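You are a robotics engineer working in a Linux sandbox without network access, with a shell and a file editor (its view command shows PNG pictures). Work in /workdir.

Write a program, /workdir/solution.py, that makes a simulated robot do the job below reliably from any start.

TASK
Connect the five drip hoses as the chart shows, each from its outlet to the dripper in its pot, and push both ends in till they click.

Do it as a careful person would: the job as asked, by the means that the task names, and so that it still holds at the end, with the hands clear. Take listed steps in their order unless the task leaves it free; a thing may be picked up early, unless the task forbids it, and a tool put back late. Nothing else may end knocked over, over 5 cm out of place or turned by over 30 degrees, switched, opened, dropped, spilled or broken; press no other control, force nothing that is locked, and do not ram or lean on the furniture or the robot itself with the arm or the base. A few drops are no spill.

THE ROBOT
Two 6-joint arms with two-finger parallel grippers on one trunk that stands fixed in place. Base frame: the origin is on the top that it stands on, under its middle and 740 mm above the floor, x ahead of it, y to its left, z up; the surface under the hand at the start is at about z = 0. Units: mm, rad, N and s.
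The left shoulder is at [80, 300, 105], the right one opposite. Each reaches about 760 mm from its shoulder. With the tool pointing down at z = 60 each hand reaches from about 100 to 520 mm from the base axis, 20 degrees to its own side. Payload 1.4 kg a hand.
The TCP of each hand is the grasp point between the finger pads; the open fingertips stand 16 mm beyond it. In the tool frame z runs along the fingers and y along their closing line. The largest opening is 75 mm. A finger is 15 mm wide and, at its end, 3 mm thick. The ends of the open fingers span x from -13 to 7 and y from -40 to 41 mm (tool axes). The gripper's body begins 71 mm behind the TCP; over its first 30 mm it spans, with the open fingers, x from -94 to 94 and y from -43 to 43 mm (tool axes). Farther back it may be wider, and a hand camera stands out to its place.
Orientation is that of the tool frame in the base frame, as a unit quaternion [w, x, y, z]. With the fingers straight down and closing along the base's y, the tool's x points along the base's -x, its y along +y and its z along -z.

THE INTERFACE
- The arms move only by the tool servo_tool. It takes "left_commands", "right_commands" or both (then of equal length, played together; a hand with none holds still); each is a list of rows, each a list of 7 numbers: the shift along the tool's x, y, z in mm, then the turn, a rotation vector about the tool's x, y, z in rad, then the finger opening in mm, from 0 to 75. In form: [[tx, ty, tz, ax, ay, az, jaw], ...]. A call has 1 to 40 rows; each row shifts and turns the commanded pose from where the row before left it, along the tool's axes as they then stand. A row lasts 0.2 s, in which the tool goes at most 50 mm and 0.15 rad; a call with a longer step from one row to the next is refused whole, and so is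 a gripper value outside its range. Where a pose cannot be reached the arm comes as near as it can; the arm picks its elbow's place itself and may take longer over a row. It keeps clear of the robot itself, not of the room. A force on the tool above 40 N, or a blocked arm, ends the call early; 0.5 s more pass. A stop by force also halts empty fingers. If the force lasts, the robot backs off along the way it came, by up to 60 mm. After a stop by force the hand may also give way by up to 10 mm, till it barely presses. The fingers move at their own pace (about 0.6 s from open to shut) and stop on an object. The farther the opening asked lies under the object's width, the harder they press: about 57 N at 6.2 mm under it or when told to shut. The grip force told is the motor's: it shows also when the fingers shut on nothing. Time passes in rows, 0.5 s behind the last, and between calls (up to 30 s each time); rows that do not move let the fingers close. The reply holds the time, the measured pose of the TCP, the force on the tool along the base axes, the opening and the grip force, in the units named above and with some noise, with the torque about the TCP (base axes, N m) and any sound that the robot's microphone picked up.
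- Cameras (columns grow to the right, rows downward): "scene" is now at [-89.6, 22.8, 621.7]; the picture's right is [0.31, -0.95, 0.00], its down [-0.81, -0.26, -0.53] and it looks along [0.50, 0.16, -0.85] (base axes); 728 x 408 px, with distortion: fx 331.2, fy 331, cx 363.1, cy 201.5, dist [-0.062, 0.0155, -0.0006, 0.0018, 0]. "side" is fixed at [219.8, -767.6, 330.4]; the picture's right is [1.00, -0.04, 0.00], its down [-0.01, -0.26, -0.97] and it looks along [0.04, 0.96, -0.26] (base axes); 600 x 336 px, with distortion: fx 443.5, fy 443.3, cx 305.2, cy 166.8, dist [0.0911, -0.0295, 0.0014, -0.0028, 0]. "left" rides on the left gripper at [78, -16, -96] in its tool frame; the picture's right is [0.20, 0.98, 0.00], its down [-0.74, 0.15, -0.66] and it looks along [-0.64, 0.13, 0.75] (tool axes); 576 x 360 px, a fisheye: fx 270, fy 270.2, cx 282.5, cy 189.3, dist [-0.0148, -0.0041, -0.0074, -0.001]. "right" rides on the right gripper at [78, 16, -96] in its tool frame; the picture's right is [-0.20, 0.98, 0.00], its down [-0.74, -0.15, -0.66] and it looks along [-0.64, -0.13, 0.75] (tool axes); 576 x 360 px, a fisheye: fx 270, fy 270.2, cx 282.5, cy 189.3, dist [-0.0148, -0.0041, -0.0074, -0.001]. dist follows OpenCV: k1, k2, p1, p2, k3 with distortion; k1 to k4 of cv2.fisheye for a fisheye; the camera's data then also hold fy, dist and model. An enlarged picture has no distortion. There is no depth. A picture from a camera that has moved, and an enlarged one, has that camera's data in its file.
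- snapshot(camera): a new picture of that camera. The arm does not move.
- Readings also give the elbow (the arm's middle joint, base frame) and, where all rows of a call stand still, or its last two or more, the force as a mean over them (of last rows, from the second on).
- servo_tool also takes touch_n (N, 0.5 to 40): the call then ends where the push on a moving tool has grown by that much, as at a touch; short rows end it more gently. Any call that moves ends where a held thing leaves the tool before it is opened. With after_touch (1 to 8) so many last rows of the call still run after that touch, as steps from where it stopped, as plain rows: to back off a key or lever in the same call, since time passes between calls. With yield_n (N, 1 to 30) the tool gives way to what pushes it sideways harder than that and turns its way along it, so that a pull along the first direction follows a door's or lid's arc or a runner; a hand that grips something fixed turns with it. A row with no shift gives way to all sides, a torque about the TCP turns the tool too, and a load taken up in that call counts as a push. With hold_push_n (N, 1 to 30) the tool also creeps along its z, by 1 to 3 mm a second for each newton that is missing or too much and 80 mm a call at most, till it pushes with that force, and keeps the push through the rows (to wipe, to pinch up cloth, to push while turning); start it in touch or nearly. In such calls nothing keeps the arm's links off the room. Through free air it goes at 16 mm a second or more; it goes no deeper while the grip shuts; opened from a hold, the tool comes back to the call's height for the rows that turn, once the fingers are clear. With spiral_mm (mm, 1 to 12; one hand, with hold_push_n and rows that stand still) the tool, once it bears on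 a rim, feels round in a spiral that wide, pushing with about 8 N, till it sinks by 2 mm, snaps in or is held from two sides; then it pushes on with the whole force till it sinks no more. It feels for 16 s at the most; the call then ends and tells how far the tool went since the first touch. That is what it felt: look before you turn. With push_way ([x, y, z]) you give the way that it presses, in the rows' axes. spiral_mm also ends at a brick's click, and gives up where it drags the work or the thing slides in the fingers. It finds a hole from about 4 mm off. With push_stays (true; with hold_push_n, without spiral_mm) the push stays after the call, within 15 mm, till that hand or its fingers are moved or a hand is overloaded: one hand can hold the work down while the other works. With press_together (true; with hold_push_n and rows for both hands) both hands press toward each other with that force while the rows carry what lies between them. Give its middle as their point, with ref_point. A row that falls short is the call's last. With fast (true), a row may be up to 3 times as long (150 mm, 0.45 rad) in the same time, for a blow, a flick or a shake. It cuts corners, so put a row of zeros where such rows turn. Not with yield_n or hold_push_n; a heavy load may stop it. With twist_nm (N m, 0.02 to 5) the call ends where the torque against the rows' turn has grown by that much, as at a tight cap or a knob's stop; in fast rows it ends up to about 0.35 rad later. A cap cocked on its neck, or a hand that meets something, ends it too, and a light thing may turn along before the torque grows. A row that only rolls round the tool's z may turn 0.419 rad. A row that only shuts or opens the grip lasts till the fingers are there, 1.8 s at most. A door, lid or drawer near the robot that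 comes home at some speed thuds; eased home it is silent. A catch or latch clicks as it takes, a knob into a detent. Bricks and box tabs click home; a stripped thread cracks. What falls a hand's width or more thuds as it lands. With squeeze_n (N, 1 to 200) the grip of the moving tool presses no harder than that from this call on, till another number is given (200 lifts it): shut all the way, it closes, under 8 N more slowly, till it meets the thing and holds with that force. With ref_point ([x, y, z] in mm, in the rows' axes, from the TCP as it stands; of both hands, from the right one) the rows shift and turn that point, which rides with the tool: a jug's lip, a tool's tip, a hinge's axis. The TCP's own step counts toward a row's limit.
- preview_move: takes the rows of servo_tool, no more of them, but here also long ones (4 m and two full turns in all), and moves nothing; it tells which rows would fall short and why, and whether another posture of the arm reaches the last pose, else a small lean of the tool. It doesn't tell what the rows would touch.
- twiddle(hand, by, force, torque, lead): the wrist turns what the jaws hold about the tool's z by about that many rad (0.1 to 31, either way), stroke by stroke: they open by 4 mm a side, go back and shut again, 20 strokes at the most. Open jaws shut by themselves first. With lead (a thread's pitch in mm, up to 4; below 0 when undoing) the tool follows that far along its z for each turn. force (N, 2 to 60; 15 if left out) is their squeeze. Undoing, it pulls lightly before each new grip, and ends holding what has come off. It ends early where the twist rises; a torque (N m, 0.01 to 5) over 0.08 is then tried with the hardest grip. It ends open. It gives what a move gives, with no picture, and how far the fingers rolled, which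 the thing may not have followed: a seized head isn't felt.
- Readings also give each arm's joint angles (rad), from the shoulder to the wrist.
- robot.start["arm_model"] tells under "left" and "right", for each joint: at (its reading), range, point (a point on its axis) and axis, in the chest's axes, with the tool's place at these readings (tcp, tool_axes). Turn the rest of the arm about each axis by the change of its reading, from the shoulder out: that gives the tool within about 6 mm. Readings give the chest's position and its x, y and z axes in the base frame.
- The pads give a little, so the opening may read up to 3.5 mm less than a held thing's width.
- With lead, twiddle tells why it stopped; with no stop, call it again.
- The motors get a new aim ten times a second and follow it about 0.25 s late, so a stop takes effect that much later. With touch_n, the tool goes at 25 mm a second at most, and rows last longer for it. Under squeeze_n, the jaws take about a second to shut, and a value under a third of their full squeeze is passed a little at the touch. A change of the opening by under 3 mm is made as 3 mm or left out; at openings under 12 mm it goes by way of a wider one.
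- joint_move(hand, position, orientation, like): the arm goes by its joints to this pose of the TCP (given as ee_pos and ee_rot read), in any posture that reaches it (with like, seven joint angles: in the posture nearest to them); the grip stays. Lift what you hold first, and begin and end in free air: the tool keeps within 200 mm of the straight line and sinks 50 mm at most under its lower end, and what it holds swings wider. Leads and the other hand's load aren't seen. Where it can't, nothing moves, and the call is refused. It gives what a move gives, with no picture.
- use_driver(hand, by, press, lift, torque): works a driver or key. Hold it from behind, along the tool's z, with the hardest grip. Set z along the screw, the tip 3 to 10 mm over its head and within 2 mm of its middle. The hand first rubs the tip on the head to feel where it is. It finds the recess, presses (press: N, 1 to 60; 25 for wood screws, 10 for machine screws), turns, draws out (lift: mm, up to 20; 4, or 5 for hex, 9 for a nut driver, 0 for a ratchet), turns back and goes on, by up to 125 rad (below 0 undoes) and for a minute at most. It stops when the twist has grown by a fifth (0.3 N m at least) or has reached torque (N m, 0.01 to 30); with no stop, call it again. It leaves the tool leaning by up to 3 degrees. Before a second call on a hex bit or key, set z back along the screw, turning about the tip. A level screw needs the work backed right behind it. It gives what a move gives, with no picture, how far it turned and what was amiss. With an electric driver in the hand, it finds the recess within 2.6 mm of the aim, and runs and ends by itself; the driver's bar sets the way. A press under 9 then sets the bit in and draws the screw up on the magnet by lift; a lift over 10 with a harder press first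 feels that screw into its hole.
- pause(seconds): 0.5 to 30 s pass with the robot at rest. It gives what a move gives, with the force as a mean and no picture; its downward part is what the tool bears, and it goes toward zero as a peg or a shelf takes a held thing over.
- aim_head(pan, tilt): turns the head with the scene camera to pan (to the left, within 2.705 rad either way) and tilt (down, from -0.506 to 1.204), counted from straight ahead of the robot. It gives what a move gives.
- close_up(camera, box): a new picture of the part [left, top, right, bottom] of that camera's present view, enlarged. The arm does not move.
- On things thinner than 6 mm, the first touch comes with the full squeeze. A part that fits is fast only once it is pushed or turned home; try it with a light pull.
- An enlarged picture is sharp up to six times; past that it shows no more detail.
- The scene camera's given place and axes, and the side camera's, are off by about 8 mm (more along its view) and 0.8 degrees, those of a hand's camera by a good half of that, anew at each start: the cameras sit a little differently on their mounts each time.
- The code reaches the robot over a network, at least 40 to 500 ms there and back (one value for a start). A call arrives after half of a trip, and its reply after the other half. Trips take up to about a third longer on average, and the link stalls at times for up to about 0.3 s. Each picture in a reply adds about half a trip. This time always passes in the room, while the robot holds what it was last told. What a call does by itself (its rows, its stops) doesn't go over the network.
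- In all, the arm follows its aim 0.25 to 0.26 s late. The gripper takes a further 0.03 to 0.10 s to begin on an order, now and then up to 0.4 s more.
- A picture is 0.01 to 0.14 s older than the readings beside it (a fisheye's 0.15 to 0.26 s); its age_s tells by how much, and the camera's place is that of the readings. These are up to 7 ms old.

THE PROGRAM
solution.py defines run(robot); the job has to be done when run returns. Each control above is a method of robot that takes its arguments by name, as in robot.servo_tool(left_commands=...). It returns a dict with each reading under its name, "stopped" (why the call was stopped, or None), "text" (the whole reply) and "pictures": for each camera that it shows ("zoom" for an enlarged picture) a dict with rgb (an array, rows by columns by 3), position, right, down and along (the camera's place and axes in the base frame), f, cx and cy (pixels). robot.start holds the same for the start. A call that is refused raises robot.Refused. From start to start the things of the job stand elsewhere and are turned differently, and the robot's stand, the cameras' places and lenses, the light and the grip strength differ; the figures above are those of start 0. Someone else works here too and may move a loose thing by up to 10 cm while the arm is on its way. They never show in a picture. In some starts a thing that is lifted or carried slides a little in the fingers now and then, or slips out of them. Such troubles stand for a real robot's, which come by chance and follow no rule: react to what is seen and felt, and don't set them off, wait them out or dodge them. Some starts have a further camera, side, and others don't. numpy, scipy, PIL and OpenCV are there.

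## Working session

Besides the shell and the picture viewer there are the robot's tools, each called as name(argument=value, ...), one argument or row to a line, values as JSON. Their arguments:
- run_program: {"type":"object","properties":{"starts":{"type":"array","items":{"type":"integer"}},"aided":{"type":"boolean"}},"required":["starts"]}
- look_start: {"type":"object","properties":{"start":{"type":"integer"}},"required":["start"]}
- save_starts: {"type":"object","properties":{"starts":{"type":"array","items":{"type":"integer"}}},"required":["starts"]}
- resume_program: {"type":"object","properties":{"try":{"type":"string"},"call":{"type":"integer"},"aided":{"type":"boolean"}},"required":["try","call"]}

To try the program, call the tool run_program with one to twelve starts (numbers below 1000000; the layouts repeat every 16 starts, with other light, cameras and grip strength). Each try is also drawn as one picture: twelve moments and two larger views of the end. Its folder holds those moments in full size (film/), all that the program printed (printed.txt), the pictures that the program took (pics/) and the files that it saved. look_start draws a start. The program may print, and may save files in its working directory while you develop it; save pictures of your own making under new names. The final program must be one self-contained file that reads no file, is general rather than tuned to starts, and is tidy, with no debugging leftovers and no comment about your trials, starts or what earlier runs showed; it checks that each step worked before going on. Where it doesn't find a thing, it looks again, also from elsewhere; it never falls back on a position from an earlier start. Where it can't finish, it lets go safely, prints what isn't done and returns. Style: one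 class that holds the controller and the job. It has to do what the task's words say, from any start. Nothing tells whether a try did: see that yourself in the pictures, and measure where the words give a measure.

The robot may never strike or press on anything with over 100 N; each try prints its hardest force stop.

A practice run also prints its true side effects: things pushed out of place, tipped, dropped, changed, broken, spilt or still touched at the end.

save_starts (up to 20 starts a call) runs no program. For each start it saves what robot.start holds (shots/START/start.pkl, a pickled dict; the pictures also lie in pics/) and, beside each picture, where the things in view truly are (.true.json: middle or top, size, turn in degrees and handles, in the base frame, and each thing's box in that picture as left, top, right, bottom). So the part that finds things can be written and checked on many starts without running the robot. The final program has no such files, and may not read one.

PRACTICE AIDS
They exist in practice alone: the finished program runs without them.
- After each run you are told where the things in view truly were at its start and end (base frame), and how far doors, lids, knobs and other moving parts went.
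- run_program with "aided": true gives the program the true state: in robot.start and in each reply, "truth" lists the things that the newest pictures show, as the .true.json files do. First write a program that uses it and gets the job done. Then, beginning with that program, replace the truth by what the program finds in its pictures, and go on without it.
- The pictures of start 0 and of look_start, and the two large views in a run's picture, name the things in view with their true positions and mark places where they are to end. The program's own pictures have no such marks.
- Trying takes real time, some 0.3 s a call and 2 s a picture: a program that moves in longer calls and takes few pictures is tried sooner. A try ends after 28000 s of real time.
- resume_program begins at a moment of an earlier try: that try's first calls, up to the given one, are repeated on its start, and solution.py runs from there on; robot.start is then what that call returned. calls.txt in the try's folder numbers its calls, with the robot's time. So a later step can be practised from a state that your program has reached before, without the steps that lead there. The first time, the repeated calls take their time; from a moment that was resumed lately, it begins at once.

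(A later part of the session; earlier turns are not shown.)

run_program(
  starts=[280,282,284,289,306,277,288,287],
  aided=false,
)

```text
start 280: the program ran to its end; ended at 955 s after 594 calls; force stops 0; side effects: none; picture: runs/058_start280/film.png
truly, at the start (base frame, mm): green drip hose middle [345.0, -47.0, 3.0]; green hose connector middle [291.0, 173.0, 6.0], turned -167.0 degrees; green hose connector middle [398.0, -267.0, 6.0], turned -169.0 degrees; black drip hose middle [364.0, 21.0, 3.0]; black hose connector middle [353.0, 247.0, 6.0], turned -178.0 degrees; black hose connector middle [374.0, -205.0, 6.0], turned -108.0 degrees; white drip hose middle [210.0, 103.0, 4.0]; white hose connector middle [201.0, 328.0, 6.0], turned -174.0 degrees; white hose connector middle [235.0, -120.0, 6.0], turned -166.0 degrees; brown drip hose middle [293.0, 97.0, 3.0]; brown hose connector middle [260.0, 321.0, 6.0], turned -171.0 degrees; brown hose connector middle [326.0, -128.0, 6.0], turned -171.0 degrees; grey drip hose middle [228.0, 5.0, 3.0]; grey hose connector middle [243.0, 229.0, 6.0], turned 178.0 degrees; grey hose connector middle [208.0, -219.0, 6.0], turned 180.0 degrees; red orchid pot middle [432.0, 291.0, 74.0], turned -85.0 degrees
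truly, at the end (base frame, mm): green drip hose middle [513.0, 83.0, 90.0]; green hose connector middle [501.0, 18.0, 107.0], turned 159.0 degrees; green hose connector middle [413.0, 122.0, 54.0], turned -160.0 degrees; black drip hose middle [474.0, 206.0, 104.0]; black hose connector middle [412.0, 289.0, 107.0], turned -10.0 degrees; black hose connector middle [416.0, 72.0, 53.0], turned -170.0 degrees; white drip hose middle [509.0, -102.0, 125.0]; white hose connector middle [420.0, 22.0, 53.0], turned -10.0 degrees; white hose connector middle [477.0, -238.0, 107.0], turned -170.0 degrees; brown drip hose middle [534.0, 63.0, 123.0]; brown hose connector middle [509.0, 139.0, 107.0], turned -11.0 degrees; brown hose connector middle [424.0, -28.0, 53.0], turned -169.0 degrees; grey drip hose middle [499.0, -154.0, 114.0]; grey hose connector middle [427.0, -77.0, 53.0], turned -10.0 degrees; grey hose connector middle [494.0, -120.0, 107.0], turned -170.0 degrees; red orchid pot middle [432.0, 291.0, 74.0], turned -85.0 degrees
The black hose: it was not taken cleanly.
Backing away: the right arm stopped: stopped in row 1 (right hand): the held thing left the tool; the commanded pose is now the measured one.

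start 282: the program ran to its end; ended at 872 s after 575 calls; force stops 0; side effects: none; picture: runs/058_start282/film.png
truly, at the start (base frame, mm): green drip hose middle [225.0, -73.0, 4.0]; green hose connector middle [233.0, 153.0, 6.0], turned 176.0 degrees; green hose connector middle [196.0, -296.0, 6.0], turned 177.0 degrees; black drip hose middle [263.0, 34.0, 3.0]; black hose connector middle [250.0, 260.0, 6.0], turned -177.0 degrees; black hose connector middle [275.0, -192.0, 6.0], turned -177.0 degrees; white drip hose middle [124.0, 115.0, 3.0]; white hose connector middle [149.0, 340.0, 6.0], turned 173.0 degrees; white hose connector middle [98.0, -110.0, 6.0], turned 173.0 degrees; brown drip hose middle [194.0, 53.0, 4.0]; brown hose connector middle [194.0, 280.0, 6.0], turned -179.0 degrees; brown hose connector middle [193.0, -173.0, 6.0], turned -168.0 degrees; grey drip hose middle [199.0, -104.0, 3.0]; grey hose connector middle [143.0, 115.0, 6.0], turned -164.0 degrees; grey hose connector middle [254.0, -324.0, 6.0], turned -165.0 degrees; red orchid pot middle [333.0, 309.0, 74.0], turned -73.0 degrees
truly, at the end (base frame, mm): green drip hose middle [433.0, 77.0, 142.0]; green hose connector middle [322.0, 133.0, 53.0], turned -9.0 degrees; green hose connector middle [396.0, 25.0, 107.0], turned 169.0 degrees; black drip hose middle [374.0, 222.0, 111.0]; black hose connector middle [324.0, 84.0, 53.0], turned -10.0 degrees; black hose connector middle [314.0, 301.0, 107.0], turned 140.0 degrees; white drip hose middle [395.0, -97.0, 144.0]; white hose connector middle [326.0, 33.0, 53.0], turned -9.0 degrees; white hose connector middle [350.0, -230.0, 107.0], turned -171.0 degrees; brown drip hose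 middle [429.0, 77.0, 115.0]; brown hose connector middle [397.0, 141.0, 107.0], turned -9.0 degrees; brown hose connector middle [327.0, -16.0, 53.0], turned -171.0 degrees; grey drip hose middle [392.0, -155.0, 123.0]; grey hose connector middle [401.0, -102.0, 107.0], turned -40.0 degrees; grey hose connector middle [329.0, -67.0, 53.0], turned -171.0 degrees; red orchid pot middle [333.0, 308.0, 74.0], turned -73.0 degrees

start 284: the program ran to its end; ended at 896 s after 543 calls; force stops 0; side effects: none; picture: runs/058_start284/film.png
truly, at the start (base frame, mm): green drip hose middle [231.0, 28.0, 3.0]; green hose connector middle [178.0, 240.0, 6.0], turned -141.0 degrees; green hose connector middle [230.0, -197.0, 6.0], turned 176.0 degrees; black drip hose middle [317.0, 57.0, 3.0]; black hose connector middle [302.0, 283.0, 6.0], turned -177.0 degrees; black hose connector middle [332.0, -169.0, 6.0], turned -177.0 degrees; white drip hose middle [174.0, -31.0, 3.0]; white hose connector middle [174.0, 195.0, 6.0], turned -177.0 degrees; white hose connector middle [176.0, -258.0, 6.0], turned 179.0 degrees; brown drip hose middle [264.0, 96.0, 3.0]; brown hose connector middle [248.0, 322.0, 6.0], turned -178.0 degrees; brown hose connector middle [280.0, -130.0, 6.0], turned -179.0 degrees; grey drip hose middle [171.0, 152.0, 3.0]; grey hose connector middle [140.0, 377.0, 6.0], turned -174.0 degrees; grey hose connector middle [203.0, -72.0, 6.0], turned -174.0 degrees; yellow orchid pot middle [478.0, 192.0, 74.0], turned -87.0 degrees
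truly, at the end (base frame, mm): green drip hose middle [403.0, 54.0, 91.0]; green hose connector middle [372.0, 173.0, 53.0], turned -11.0 degrees; green hose connector middle [445.0, 67.0, 110.0], turned 170.0 degrees; black drip hose middle [394.0, 268.0, 117.0]; black hose connector middle [373.0, 123.0, 53.0], turned -9.0 degrees; black hose connector middle [374.0, 331.0, 107.0], turned 169.0 degrees; white drip hose middle [424.0, -64.0, 115.0]; white hose connector middle [374.0, 73.0, 53.0], turned -11.0 degrees; white hose connector middle [447.0, -170.0, 107.0], turned -170.0 degrees; brown drip hose middle [482.0, 116.0, 127.0]; brown hose connector middle [457.0, 192.0, 107.0], turned -10.0 degrees; brown hose connector middle [375.0, 23.0, 54.0], turned -170.0 degrees; grey drip hose middle [458.0, -101.0, 119.0]; grey hose connector middle [442.0, -48.0, 107.0], turned -10.0 degrees; grey hose connector middle [376.0, -27.0, 53.0], turned -170.0 degrees; red orchid pot middle [393.0, 324.0, 74.0], turned -111.0 degrees

start 289: the program ran to its end; ended at 1292 s after 791 calls; force stops 0; side effects: none; picture: runs/058_start289/film.png
truly, at the start (base frame, mm): green drip hose middle [296.0, -71.0, 3.0]; green hose connector middle [284.0, 155.0, 6.0], turned -178.0 degrees; green hose connector middle [307.0, -297.0, 6.0], turned -178.0 degrees; black drip hose middle [379.0, -10.0, 6.0]; black hose connector middle [405.0, 208.0, 6.0], turned 175.0 degrees; black hose connector middle [369.0, -221.0, 7.0], turned -39.0 degrees; white drip hose middle [263.0, 47.0, 3.0]; white hose connector middle [232.0, 271.0, 6.0], turned -173.0 degrees; white hose connector middle [283.0, -179.0, 6.0], turned 178.0 degrees; brown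 drip hose middle [343.0, -79.0, 3.0]; brown hose connector middle [323.0, 146.0, 6.0], turned -178.0 degrees; brown hose connector middle [363.0, -305.0, 6.0], turned 176.0 degrees; grey drip hose middle [199.0, -7.0, 3.0]; grey hose connector middle [140.0, 211.0, 6.0], turned -165.0 degrees; grey hose connector middle [258.0, -226.0, 6.0], turned -165.0 degrees; red orchid pot middle [489.0, 232.0, 74.0], turned -72.0 degrees
truly, at the end (base frame, mm): green drip hose middle [533.0, 25.0, 152.0]; green hose connector middle [435.0, 57.0, 53.0], turned -11.0 degrees; green hose connector middle [493.0, -28.0, 107.0], turned -169.0 degrees; black drip hose middle [518.0, 114.0, 144.0]; black hose connector middle [433.0, 7.0, 54.0], turned -12.0 degrees; black hose connector middle [470.0, 227.0, 107.0], turned 124.0 degrees; white drip hose middle [502.0, -145.0, 167.0]; white hose connector middle [432.0, -42.0, 53.0], turned -11.0 degrees; white hose connector middle [488.0, -279.0, 107.0], turned -170.0 degrees; brown drip hose middle [519.0, 19.0, 98.0]; brown hose connector middle [431.0, -93.0, 53.0], turned -13.0 degrees; brown hose connector middle [503.0, 100.0, 107.0], turned 169.0 degrees; grey drip hose middle [504.0, -83.0, 123.0]; grey hose connector middle [497.0, -151.0, 107.0], turned 65.0 degrees; grey hose connector middle [430.0, -143.0, 53.0], turned 146.0 degrees
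The black hose: there is no room to take it.
The black hose: its pin did not go into outlet 2.

start 306: the program ran to its end; ended at 1092 s after 734 calls; force stops 0; side effects: none; picture: runs/058_start306/film.png
truly, at the start (base frame, mm): green drip hose middle [273.0, -61.0, 3.0]; green hose connector middle [276.0, 165.0, 6.0], turned -173.0 degrees; green hose connector middle [289.0, -287.0, 6.0], turned -174.0 degrees; black drip hose middle [292.0, 36.0, 3.0]; black hose connector middle [256.0, 257.0, 6.0], turned -177.0 degrees; black hose connector middle [328.0, -186.0, 6.0], turned -172.0 degrees; white drip hose middle [229.0, -59.0, 3.0]; white hose connector middle [200.0, 164.0, 6.0], turned -174.0 degrees; white hose connector middle [248.0, -283.0, 6.0], turned -172.0 degrees; brown drip hose middle [232.0, 95.0, 4.0]; brown hose connector middle [252.0, 320.0, 6.0], turned 174.0 degrees; brown hose connector middle [201.0, -128.0, 6.0], turned 177.0 degrees; grey drip hose middle [120.0, 84.0, 3.0]; grey hose connector middle [183.0, 301.0, 6.0], turned 163.0 degrees; grey hose connector middle [57.0, -134.0, 6.0], turned 163.0 degrees; red orchid pot middle [388.0, 339.0, 74.0], turned -90.0 degrees
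truly, at the end (base frame, mm): green drip hose middle [437.0, 133.0, 141.0]; green hose connector middle [332.0, 168.0, 54.0], turned 0.0 degrees; green hose connector middle [394.0, 73.0, 107.0], turned 169.0 degrees; black drip hose middle [356.0, 178.0, 112.0]; black hose connector middle [369.0, 338.0, 107.0], turned -57.0 degrees; black hose connector middle [330.0, 118.0, 53.0], turned 145.0 degrees; white drip hose middle [417.0, -49.0, 149.0]; white hose connector middle [328.0, 68.0, 53.0], turned -11.0 degrees; white hose connector middle [396.0, -178.0, 107.0], turned -170.0 degrees; brown drip hose middle [430.0, 123.0, 124.0]; brown hose connector middle [407.0, 208.0, 107.0], turned -8.0 degrees; brown hose connector middle [327.0, 18.0, 53.0], turned -169.0 degrees; grey drip hose middle [404.0, -104.0, 131.0]; grey hose connector middle [382.0, -55.0, 107.0], turned 0.0 degrees; grey hose connector middle [325.0, -32.0, 53.0], turned 169.0 degrees; red orchid pot middle [389.0, 339.0, 74.0], turned -90.0 degrees
The grey hose: the right arm stopped: stopped in row 1 (right hand): the held thing left the tool; the commanded pose is now the measured one.
The green hose: something lies against it.

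start 277: the program ran to its end; ended at 881 s after 605 calls; force stops 0; side effects: none; picture: runs/058_start277/film.png
truly, at the start (base frame, mm): green drip hose middle [331.0, -76.0, 3.0]; green hose connector middle [293.0, 147.0, 6.0], turned -89.0 degrees; green hose connector middle [369.0, -299.0, 6.0], turned -169.0 degrees; black drip hose middle [343.0, 46.0, 3.0]; black hose connector middle [352.0, 272.0, 6.0], turned 179.0 degrees; black hose connector middle [333.0, -180.0, 6.0], turned -168.0 degrees; white drip hose middle [172.0, -40.0, 3.0]; white hose connector middle [146.0, 185.0, 6.0], turned -174.0 degrees; white hose connector middle [198.0, -265.0, 6.0], turned -174.0 degrees; brown drip hose middle [290.0, 28.0, 3.0]; brown hose connector middle [319.0, 253.0, 6.0], turned 172.0 degrees; brown hose connector middle [261.0, -196.0, 6.0], turned 172.0 degrees; grey drip hose middle [246.0, -145.0, 3.0]; grey hose connector middle [225.0, 80.0, 6.0], turned -175.0 degrees; grey hose connector middle [267.0, -371.0, 6.0], turned -176.0 degrees; purple orchid pot middle [459.0, -275.0, 74.0], turned -100.0 degrees
truly, at the end (base frame, mm): green drip hose middle [535.0, 17.0, 134.0]; green hose connector middle [495.0, -25.0, 107.0], turned 31.0 degrees; green hose connector middle [434.0, 60.0, 53.0], turned -170.0 degrees; black drip hose middle [511.0, 127.0, 126.0]; black hose connector middle [450.0, 221.0, 107.0], turned 35.0 degrees; black hose connector middle [434.0, 10.0, 53.0], turned -170.0 degrees; white drip hose middle [498.0, -167.0, 142.0]; white hose connector middle [434.0, -40.0, 53.0], turned -11.0 degrees; white hose connector middle [441.0, -271.0, 107.0], turned -170.0 degrees; brown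 drip hose middle [533.0, -16.0, 152.0]; brown hose connector middle [502.0, 89.0, 107.0], turned -11.0 degrees; brown hose connector middle [434.0, -90.0, 53.0], turned -170.0 degrees; grey drip hose middle [461.0, -137.0, 80.0]; grey hose connector middle [496.0, -150.0, 107.0], turned 11.0 degrees; grey hose connector middle [433.0, -140.0, 53.0], turned -169.0 degrees

start 288: the program ran to its end; ended at 994 s after 614 calls; force stops 1, the hardest at 40 N; side effects: none; picture: runs/058_start288/film.png
truly, at the start (base frame, mm): green drip hose middle [222.0, 130.0, 3.0]; green hose connector middle [216.0, 356.0, 6.0], turned -179.0 degrees; green hose connector middle [226.0, -96.0, 6.0], turned -172.0 degrees; black drip hose middle [290.0, 157.0, 3.0]; black hose connector middle [266.0, 382.0, 6.0], turned -175.0 degrees; black hose connector middle [313.0, -69.0, 6.0], turned -175.0 degrees; white drip hose middle [122.0, 111.0, 3.0]; white hose connector middle [154.0, 335.0, 6.0], turned 171.0 degrees; white hose connector middle [90.0, -114.0, 6.0], turned 172.0 degrees; brown drip hose middle [288.0, 37.0, 3.0]; brown hose connector middle [268.0, 263.0, 6.0], turned -175.0 degrees; brown hose connector middle [308.0, -188.0, 6.0], turned -175.0 degrees; grey drip hose middle [196.0, 32.0, 3.0]; grey hose connector middle [122.0, 246.0, 6.0], turned -89.0 degrees; grey hose connector middle [262.0, -184.0, 6.0], turned -164.0 degrees; red orchid pot middle [406.0, 342.0, 74.0], turned -89.0 degrees
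truly, at the end (base frame, mm): green drip hose middle [470.0, 85.0, 113.0]; green hose connector middle [381.0, 179.0, 53.0], turned -10.0 degrees; green hose connector middle [456.0, 86.0, 107.0], turned 169.0 degrees; black drip hose middle [407.0, 271.0, 142.0]; black hose connector middle [379.0, 130.0, 53.0], turned -10.0 degrees; black hose connector middle [386.0, 342.0, 107.0], turned -145.0 degrees; white drip hose middle [431.0, -49.0, 163.0]; white hose connector middle [377.0, 79.0, 53.0], turned -10.0 degrees; white hose connector middle [394.0, -174.0, 107.0], turned -169.0 degrees; brown drip hose middle [437.0, 108.0, 76.0]; brown hose connector middle [446.0, 200.0, 107.0], turned -10.0 degrees; brown hose connector middle [375.0, 30.0, 53.0], turned -170.0 degrees; grey drip hose middle [448.0, 27.0, 148.0]; grey hose connector middle [446.0, -50.0, 107.0], turned 55.0 degrees; grey hose connector middle [372.0, -20.0, 53.0], turned -170.0 degrees; red orchid pot middle [406.0, 343.0, 74.0], turned -90.0 degrees
The white hose: the right arm does not get there.

start 287: the program ran to its end; ended at 1680 s after 1001 calls; force stops 0; side effects: none; picture: runs/058_start287/film.png
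truly, at the start (base frame, mm): green drip hose middle [311.0, 114.0, 3.0]; green hose connector middle [338.0, 339.0, 6.0], turned 173.0 degrees; green hose connector middle [285.0, -111.0, 6.0], turned 173.0 degrees; black drip hose middle [360.0, 6.0, 3.0]; black hose connector middle [346.0, 233.0, 6.0], turned -177.0 degrees; black hose connector middle [375.0, -220.0, 6.0], turned -180.0 degrees; white drip hose middle [168.0, 33.0, 3.0]; white hose connector middle [208.0, 257.0, 6.0], turned 169.0 degrees; white hose connector middle [128.0, -190.0, 6.0], turned 169.0 degrees; brown drip hose middle [374.0, 63.0, 3.0]; brown hose connector middle [388.0, 289.0, 6.0], turned 178.0 degrees; brown hose connector middle [363.0, -163.0, 6.0], turned -101.0 degrees; grey drip hose middle [268.0, 100.0, 3.0]; grey hose connector middle [286.0, 326.0, 6.0], turned 175.0 degrees; grey hose connector middle [249.0, -125.0, 6.0], turned 175.0 degrees; purple orchid pot middle [460.0, -236.0, 74.0], turned -103.0 degrees
truly, at the end (base frame, mm): green drip hose middle [511.0, 37.0, 121.0]; green hose connector middle [418.0, 135.0, 53.0], turned -11.0 degrees; green hose connector middle [497.0, 31.0, 108.0], turned 170.0 degrees; black drip hose middle [356.0, 59.0, 72.0]; black hose connector middle [417.0, 85.0, 53.0], turned 105.0 degrees; black hose connector middle [458.0, 76.0, 14.0], turned 163.0 degrees; white drip hose middle [489.0, -90.0, 106.0]; white hose connector middle [417.0, 35.0, 53.0], turned 9.0 degrees; white hose connector middle [442.0, -232.0, 107.0], turned -170.0 degrees; brown drip hose middle [516.0, 78.0, 149.0]; brown hose connector middle [416.0, -15.0, 53.0], turned -10.0 degrees; brown hose connector middle [499.0, 167.0, 107.0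], turned 125.0 degrees; grey drip hose middle [491.0, -124.0, 117.0]; grey hose connector middle [415.0, -65.0, 53.0], turned -11.0 degrees; grey hose connector middle [493.0, -100.0, 107.0], turned -170.0 degrees
The black hose: it did not stay in outlet 2.
The black hose: the left arm stopped: stopped in row 1 (left hand): the arm was blocked; the commanded pose is now the measured one.
The black hose: the left arm stopped: out of reach.
The black hose: the left arm stopped: out of reach.
Not done: the black hose is not clicked into the red pot.
```

```bash
cd /workdir; cat > tmp/s2.sh <<'E'
/workdir/tmp/sum.sh $1 | sed 's/ 16: 28: 30: 30:/../; s/ T 16: SNAP 28://; s/ T 16: 28: SNAP 30://; s/\[[0-9]*\] NOTE snag black \[[^]]*\]/s/g; s/\[[0-9]*\] !! row [0-9]* ([a-z]* hand): the arm was blocked None/B/g' | grep -v '| w-[0-9.]* *$' 
E
chmod +x tmp/s2.sh; tmp/s2.sh 058
```

```text
## 058_start277
[103] white R purple [ 197 -267] 10 | w-3.6 T.. 32: SNAP 33:
[182] grey L MOVE [229 66] 12 [200 39] 143 |
[246] green R MOVE [302 98] 5 [130 129] 6 |
[270] black R MOVE [ 308 -100] 5 [160 -65] -30 | [279] !! row 2 (right hand): the held thing left the tool None
[372] green L MOVE [173 144] 12 [200 219] 109 |
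[396] green L MOVE [187 189] 5 [280 99] 124 |
[459] green L MOVE [254 131] 12 [155 99] 149 |
[484] green R blue [156 101] 30 | B w-3.4
end 604 879 ring 0.32
## 058_start280
[294] black L MOVE [355 248] 12 [230 189] 111 |
[316] black R MOVE [380 -99] 5 [235 -50] -37 | [325] !! row 2 (right hand): the held thing left the tool None [326] FAIL The black hose it was not taken cleanly [327] !! row 1 (right hand): the held thing left the tool None [327] FAIL Backing away the right arm stopped: stopped in row 1 (right hand): the held thing left the tool
[335] black R MOVE [ 375 -200] 12 [ 305 -200] -79 |
[395] black L MOVE [225 192] 12 [230 279] 133 |
[457] green L MOVE [313 155] 12 [140 159] 173 |
[481] green L blue [154 166] -20 | w-0.1 B w-2.4 B w-2.7 T.. 32: B 33: B 34: B 35: B 35: B 35: B 35: B 35: [542] !! row 13 (left hand): the arm was blocked snap 35: [546] NOTE stray [ 0.1 0.1 -0.1 0.1 0.1 0. ] 14.574361309859643
end 593 952 ring 0.32
## 058_start282
[99] brown L yellow [192 287] -10 | w-3.8 T.. 32: 33: SNAP 34:
[181] green R MOVE [ 214 -215] 12 [140 -95] -151 |
[360] black R MOVE [ 275 -177] 12 [ 155 -110] -154 |
[434] white R MOVE [131 179] 5 [235 69] 109 |
[457] white R MOVE [192 189] 5 [130 69] 77 |
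[484] white L o3 [134 107] -10 | w-3.6 T.. 32: 33: 34: 35: SNAP 35:
end 574 871 ring 0.31
## 058_start284
[60] brown R o4 [ 282 -127] 10 | w-2.9 T 16: 28: 30: SNAP 30:
[137] green L o1 [180 243] -10 | w-4.8 T.. 32: SNAP 33:
[178] green L MOVE [ 251 -140] 12 [110 69] -158 |
[279] black R MOVE [ 333 -147] 12 [110 69] -168 |
[342] white L MOVE [176 129] 5 [250 24] 114 |
[365] white L MOVE [228 94] 12 [155 129] 94 |
[426] grey L orange [179 252] -10 | w-3.3 T.. 32: SNAP 33:
end 542 892 ring 0.25
## 058_start287
[99] green R MOVE [ 292 -107] 12 [200 -50] -140 |
[194] white R MOVE [301 -0] 5 [ 190 -125] 76 |
[219] white L MOVE [195 -78] 12 [ 155 -155] 166 |
[318] grey R MOVE [ 254 -106] 12 [ 155 -155] -161 |
[377] brown R MOVE [ 370 -163] 12 [200 -80] -141 |
[399] brown L MOVE [393 285] 12 [335 294] 70 |
[421] brown R MOVE [249 -48] 5 [145 84] -69 |
[448] black R o2 [177 -96] 10 | [458] !! short right hand out of reach, approached as far as the arm can: row 4 (row 4: joint 4 at its end (1 is at  w0.4 w-0.1 w-0. w0.5 w-0.3 w0.2 w-4.3 T [538] FAIL The black hose it did not stay in outlet 2
[619] black L MOVE [339 229] 12 [320 279] 56 |
[665] black L MOVE [260 124] 5 [205 219] -60 |
[688] black L MOVE [317 287] 12 [260 294] -55 |
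[711] black L MOVE [258 297] 12 [245 249] 42 |
[757] black L o2 [241 252] -10 | B [782] FAIL The black hose the left arm stopped: stopped in row 1 (left hand): the arm was blocked
[819] black L o2 [222 280] -30 | [820] !! short left hand out of reach, approached as far as the arm can: row 27 (row 27: the arm would meet the robo [822] FAIL The black hose the left arm stopped: out of reach
[852] black L o2 [222 281] -30 | [853] !! short left hand out of reach, approached as far as the arm can: row 30 (row 30: the arm would meet the robo [855] FAIL The black hose the left arm stopped: out of reach
[885] black L MOVE [222 280] 12 [245 339] 126 |
[931] black L o2 [237 338] -30 | w-3.4 T.. SNAP 32: 
end 1000 1676 ring 
## 058_start288
[60] green L o1 [210 358] -10 | w-4.6 T.. [91] !! row 5 (left hand): the force on the tool passed its limit at 40 N (the readings are from after the stop) sn 32:
[99] green R MOVE [218 -88] 12 [140 9] -144 |
[157] black L o2 [260 383] -10 | w-2.9 T.. 32: SNAP 33:
[197] black R MOVE [301 -10] 5 [220 99] -73 |
[221] black R MOVE [226 61] 12 [140 -20] -147 |
[351] grey L MOVE [152 138] 5 [190 24] 111 | [360] !! row 2 (left hand): the held thing left the tool None
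[375] grey R o5 [ 261 -250] 10 | w-2.8 T.. 32: SNAP 33:
[472] white R MOVE [131 179] 5 [250 84] 117 | [473] !! short right hand out of reach, approached as far as the arm can: row 26 (row 26: the arm would meet the rob [475] FAIL The white hose the right arm does not get there
[505] white R MOVE [127 159] 5 [280 54] 114 |
end 613 992 ring 0.35
## 058_start289
s
[62] brown L o4 [310 149] -10 | w-3.7 s
[99] brown R MOVE [ 350 -301] 12 [140 -80] -153 | s
[122] brown L yellow [137 -84] -10 | w-3. s
[157] black R MOVE [ 374 -180] 5 [ 280 -230] 35 | B B B [177] FAIL The black hose there is no room to take it [185] NOTE stray [-0.5 -0.1 0.1 -0. -0.4 -0.1] 20.554202510705046 s
[190] black R MOVE [ 378 -210] 5 [ 280 -230] 16 | B B B B [240] NOTE stray [-0.5 -0.1 0.1 -0. -0.5 -0.1] 22.020199963529798
[245] black L MOVE [380 142] 12 [335 144] 76 |
[267] black R o2 [ 232 -255] 10 | w-1. w-1.6 w-1.2 w-0.5 w-1.5 w-1.5 w-0.1 w-0.4 w-0.7 w-0.8 [376] FAIL The black hose its pin did not go into outlet 2
[390] black L MOVE [331 147] 12 [200 129] 95 |
[412] grey R MOVE [143 157] 5 [160 39] 99 |
[551] black R MOVE [ 233 -255] 12 [ 170 -125] -151 |
[647] green R MOVE [ 303 -259] 12 [ 215 -140] -136 |
end 790 1288 ring 0.20
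## 058_start306
s
[60] green L MOVE [263 49] 5 [250 -65] 84 | s
[83] black R MOVE [ 312 -113] 5 [ 235 -185] 59 |
[203] grey R MOVE [100 29] 5 [ 265 -230] 147 | [213] !! row 2 (right hand): the held thing left the tool None [215] !! row 1 (right hand): the held thing left the tool None [215] FAIL The grey hose the right arm stopped: stopped in row 1 (right hand): the held thing left the tool
[222] grey L MOVE [ 63 -100] 5 [160 -20] -130 |
[248] grey L o5 [137 -47] -10 | w-2.7 T.. 32: 33: 34: 35: SNAP 35:
[294] grey L orange [185 283] 0 | w-3.8 T.. 32: SNAP 33:
[338] black L MOVE [261 189] 12 [155 144] 104 |
[360] black R MOVE [ 250 -249] 12 [ 200 -245] -83 |
[423] black R MOVE [153 151] 12 [110 84] -171 |
[447] black L red [110 83] -10 | w-3.5 T.. SNAP 32:
[488] green L o1 [267 50] 0 | [490] FAIL The green hose something lies against it
[497] green L MOVE [267 50] 12 [155 99] 109 |
[520] green L o1 [151 100] 0 | w-3.6 T.. 32: SNAP 33:
[561] green R MOVE [ 287 -167] 12 [155 -50] -151 |
[585] green L blue [158 -51] -10 | w-4. T.. 32: 33: SNAP 34:
[665] white R MOVE [ 244 -257] 12 [ 170 -170] -100 |
end 733 1091 ring 0.34
```

```bash
cd /workdir && wc -l src/*.py && cat dev/mk.sh && cat tmp/s2.sh && ls runs | tail -20
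```

```text
  145 src/1_core.py
  240 src/2_vision.py
  165 src/3_hoses.py
   80 src/4_outlines.py
  591 src/5_motion.py
  626 src/6_job.py
 1847 total
#!/bin/bash
cd /workdir; if [ $# -gt 0 ]; then cat src/*.py dev/dbg.py "$@" > solution.py; else cat src/*.py | grep -v '#D$' > solution.py; fi; python3 -m py_compile solution.py
/workdir/tmp/sum.sh $1 | sed 's/ 16: 28: 30: 30:/../; s/ T 16: SNAP 28://; s/ T 16: 28: SNAP 30://; s/\[[0-9]*\] NOTE snag black \[[^]]*\]/s/g; s/\[[0-9]*\] !! row [0-9]* ([a-z]* hand): the arm was blocked None/B/g' | grep -v '| w-[0-9.]* *$' 
056_start272
056_start273
056_start274
056_start290
057_start259
057_start260
057_start261
057_start262
057_start263
057_start265
057_start270
057_start271
058_start277
058_start280
058_start282
058_start284
058_start287
058_start288
058_start289
058_start306
```

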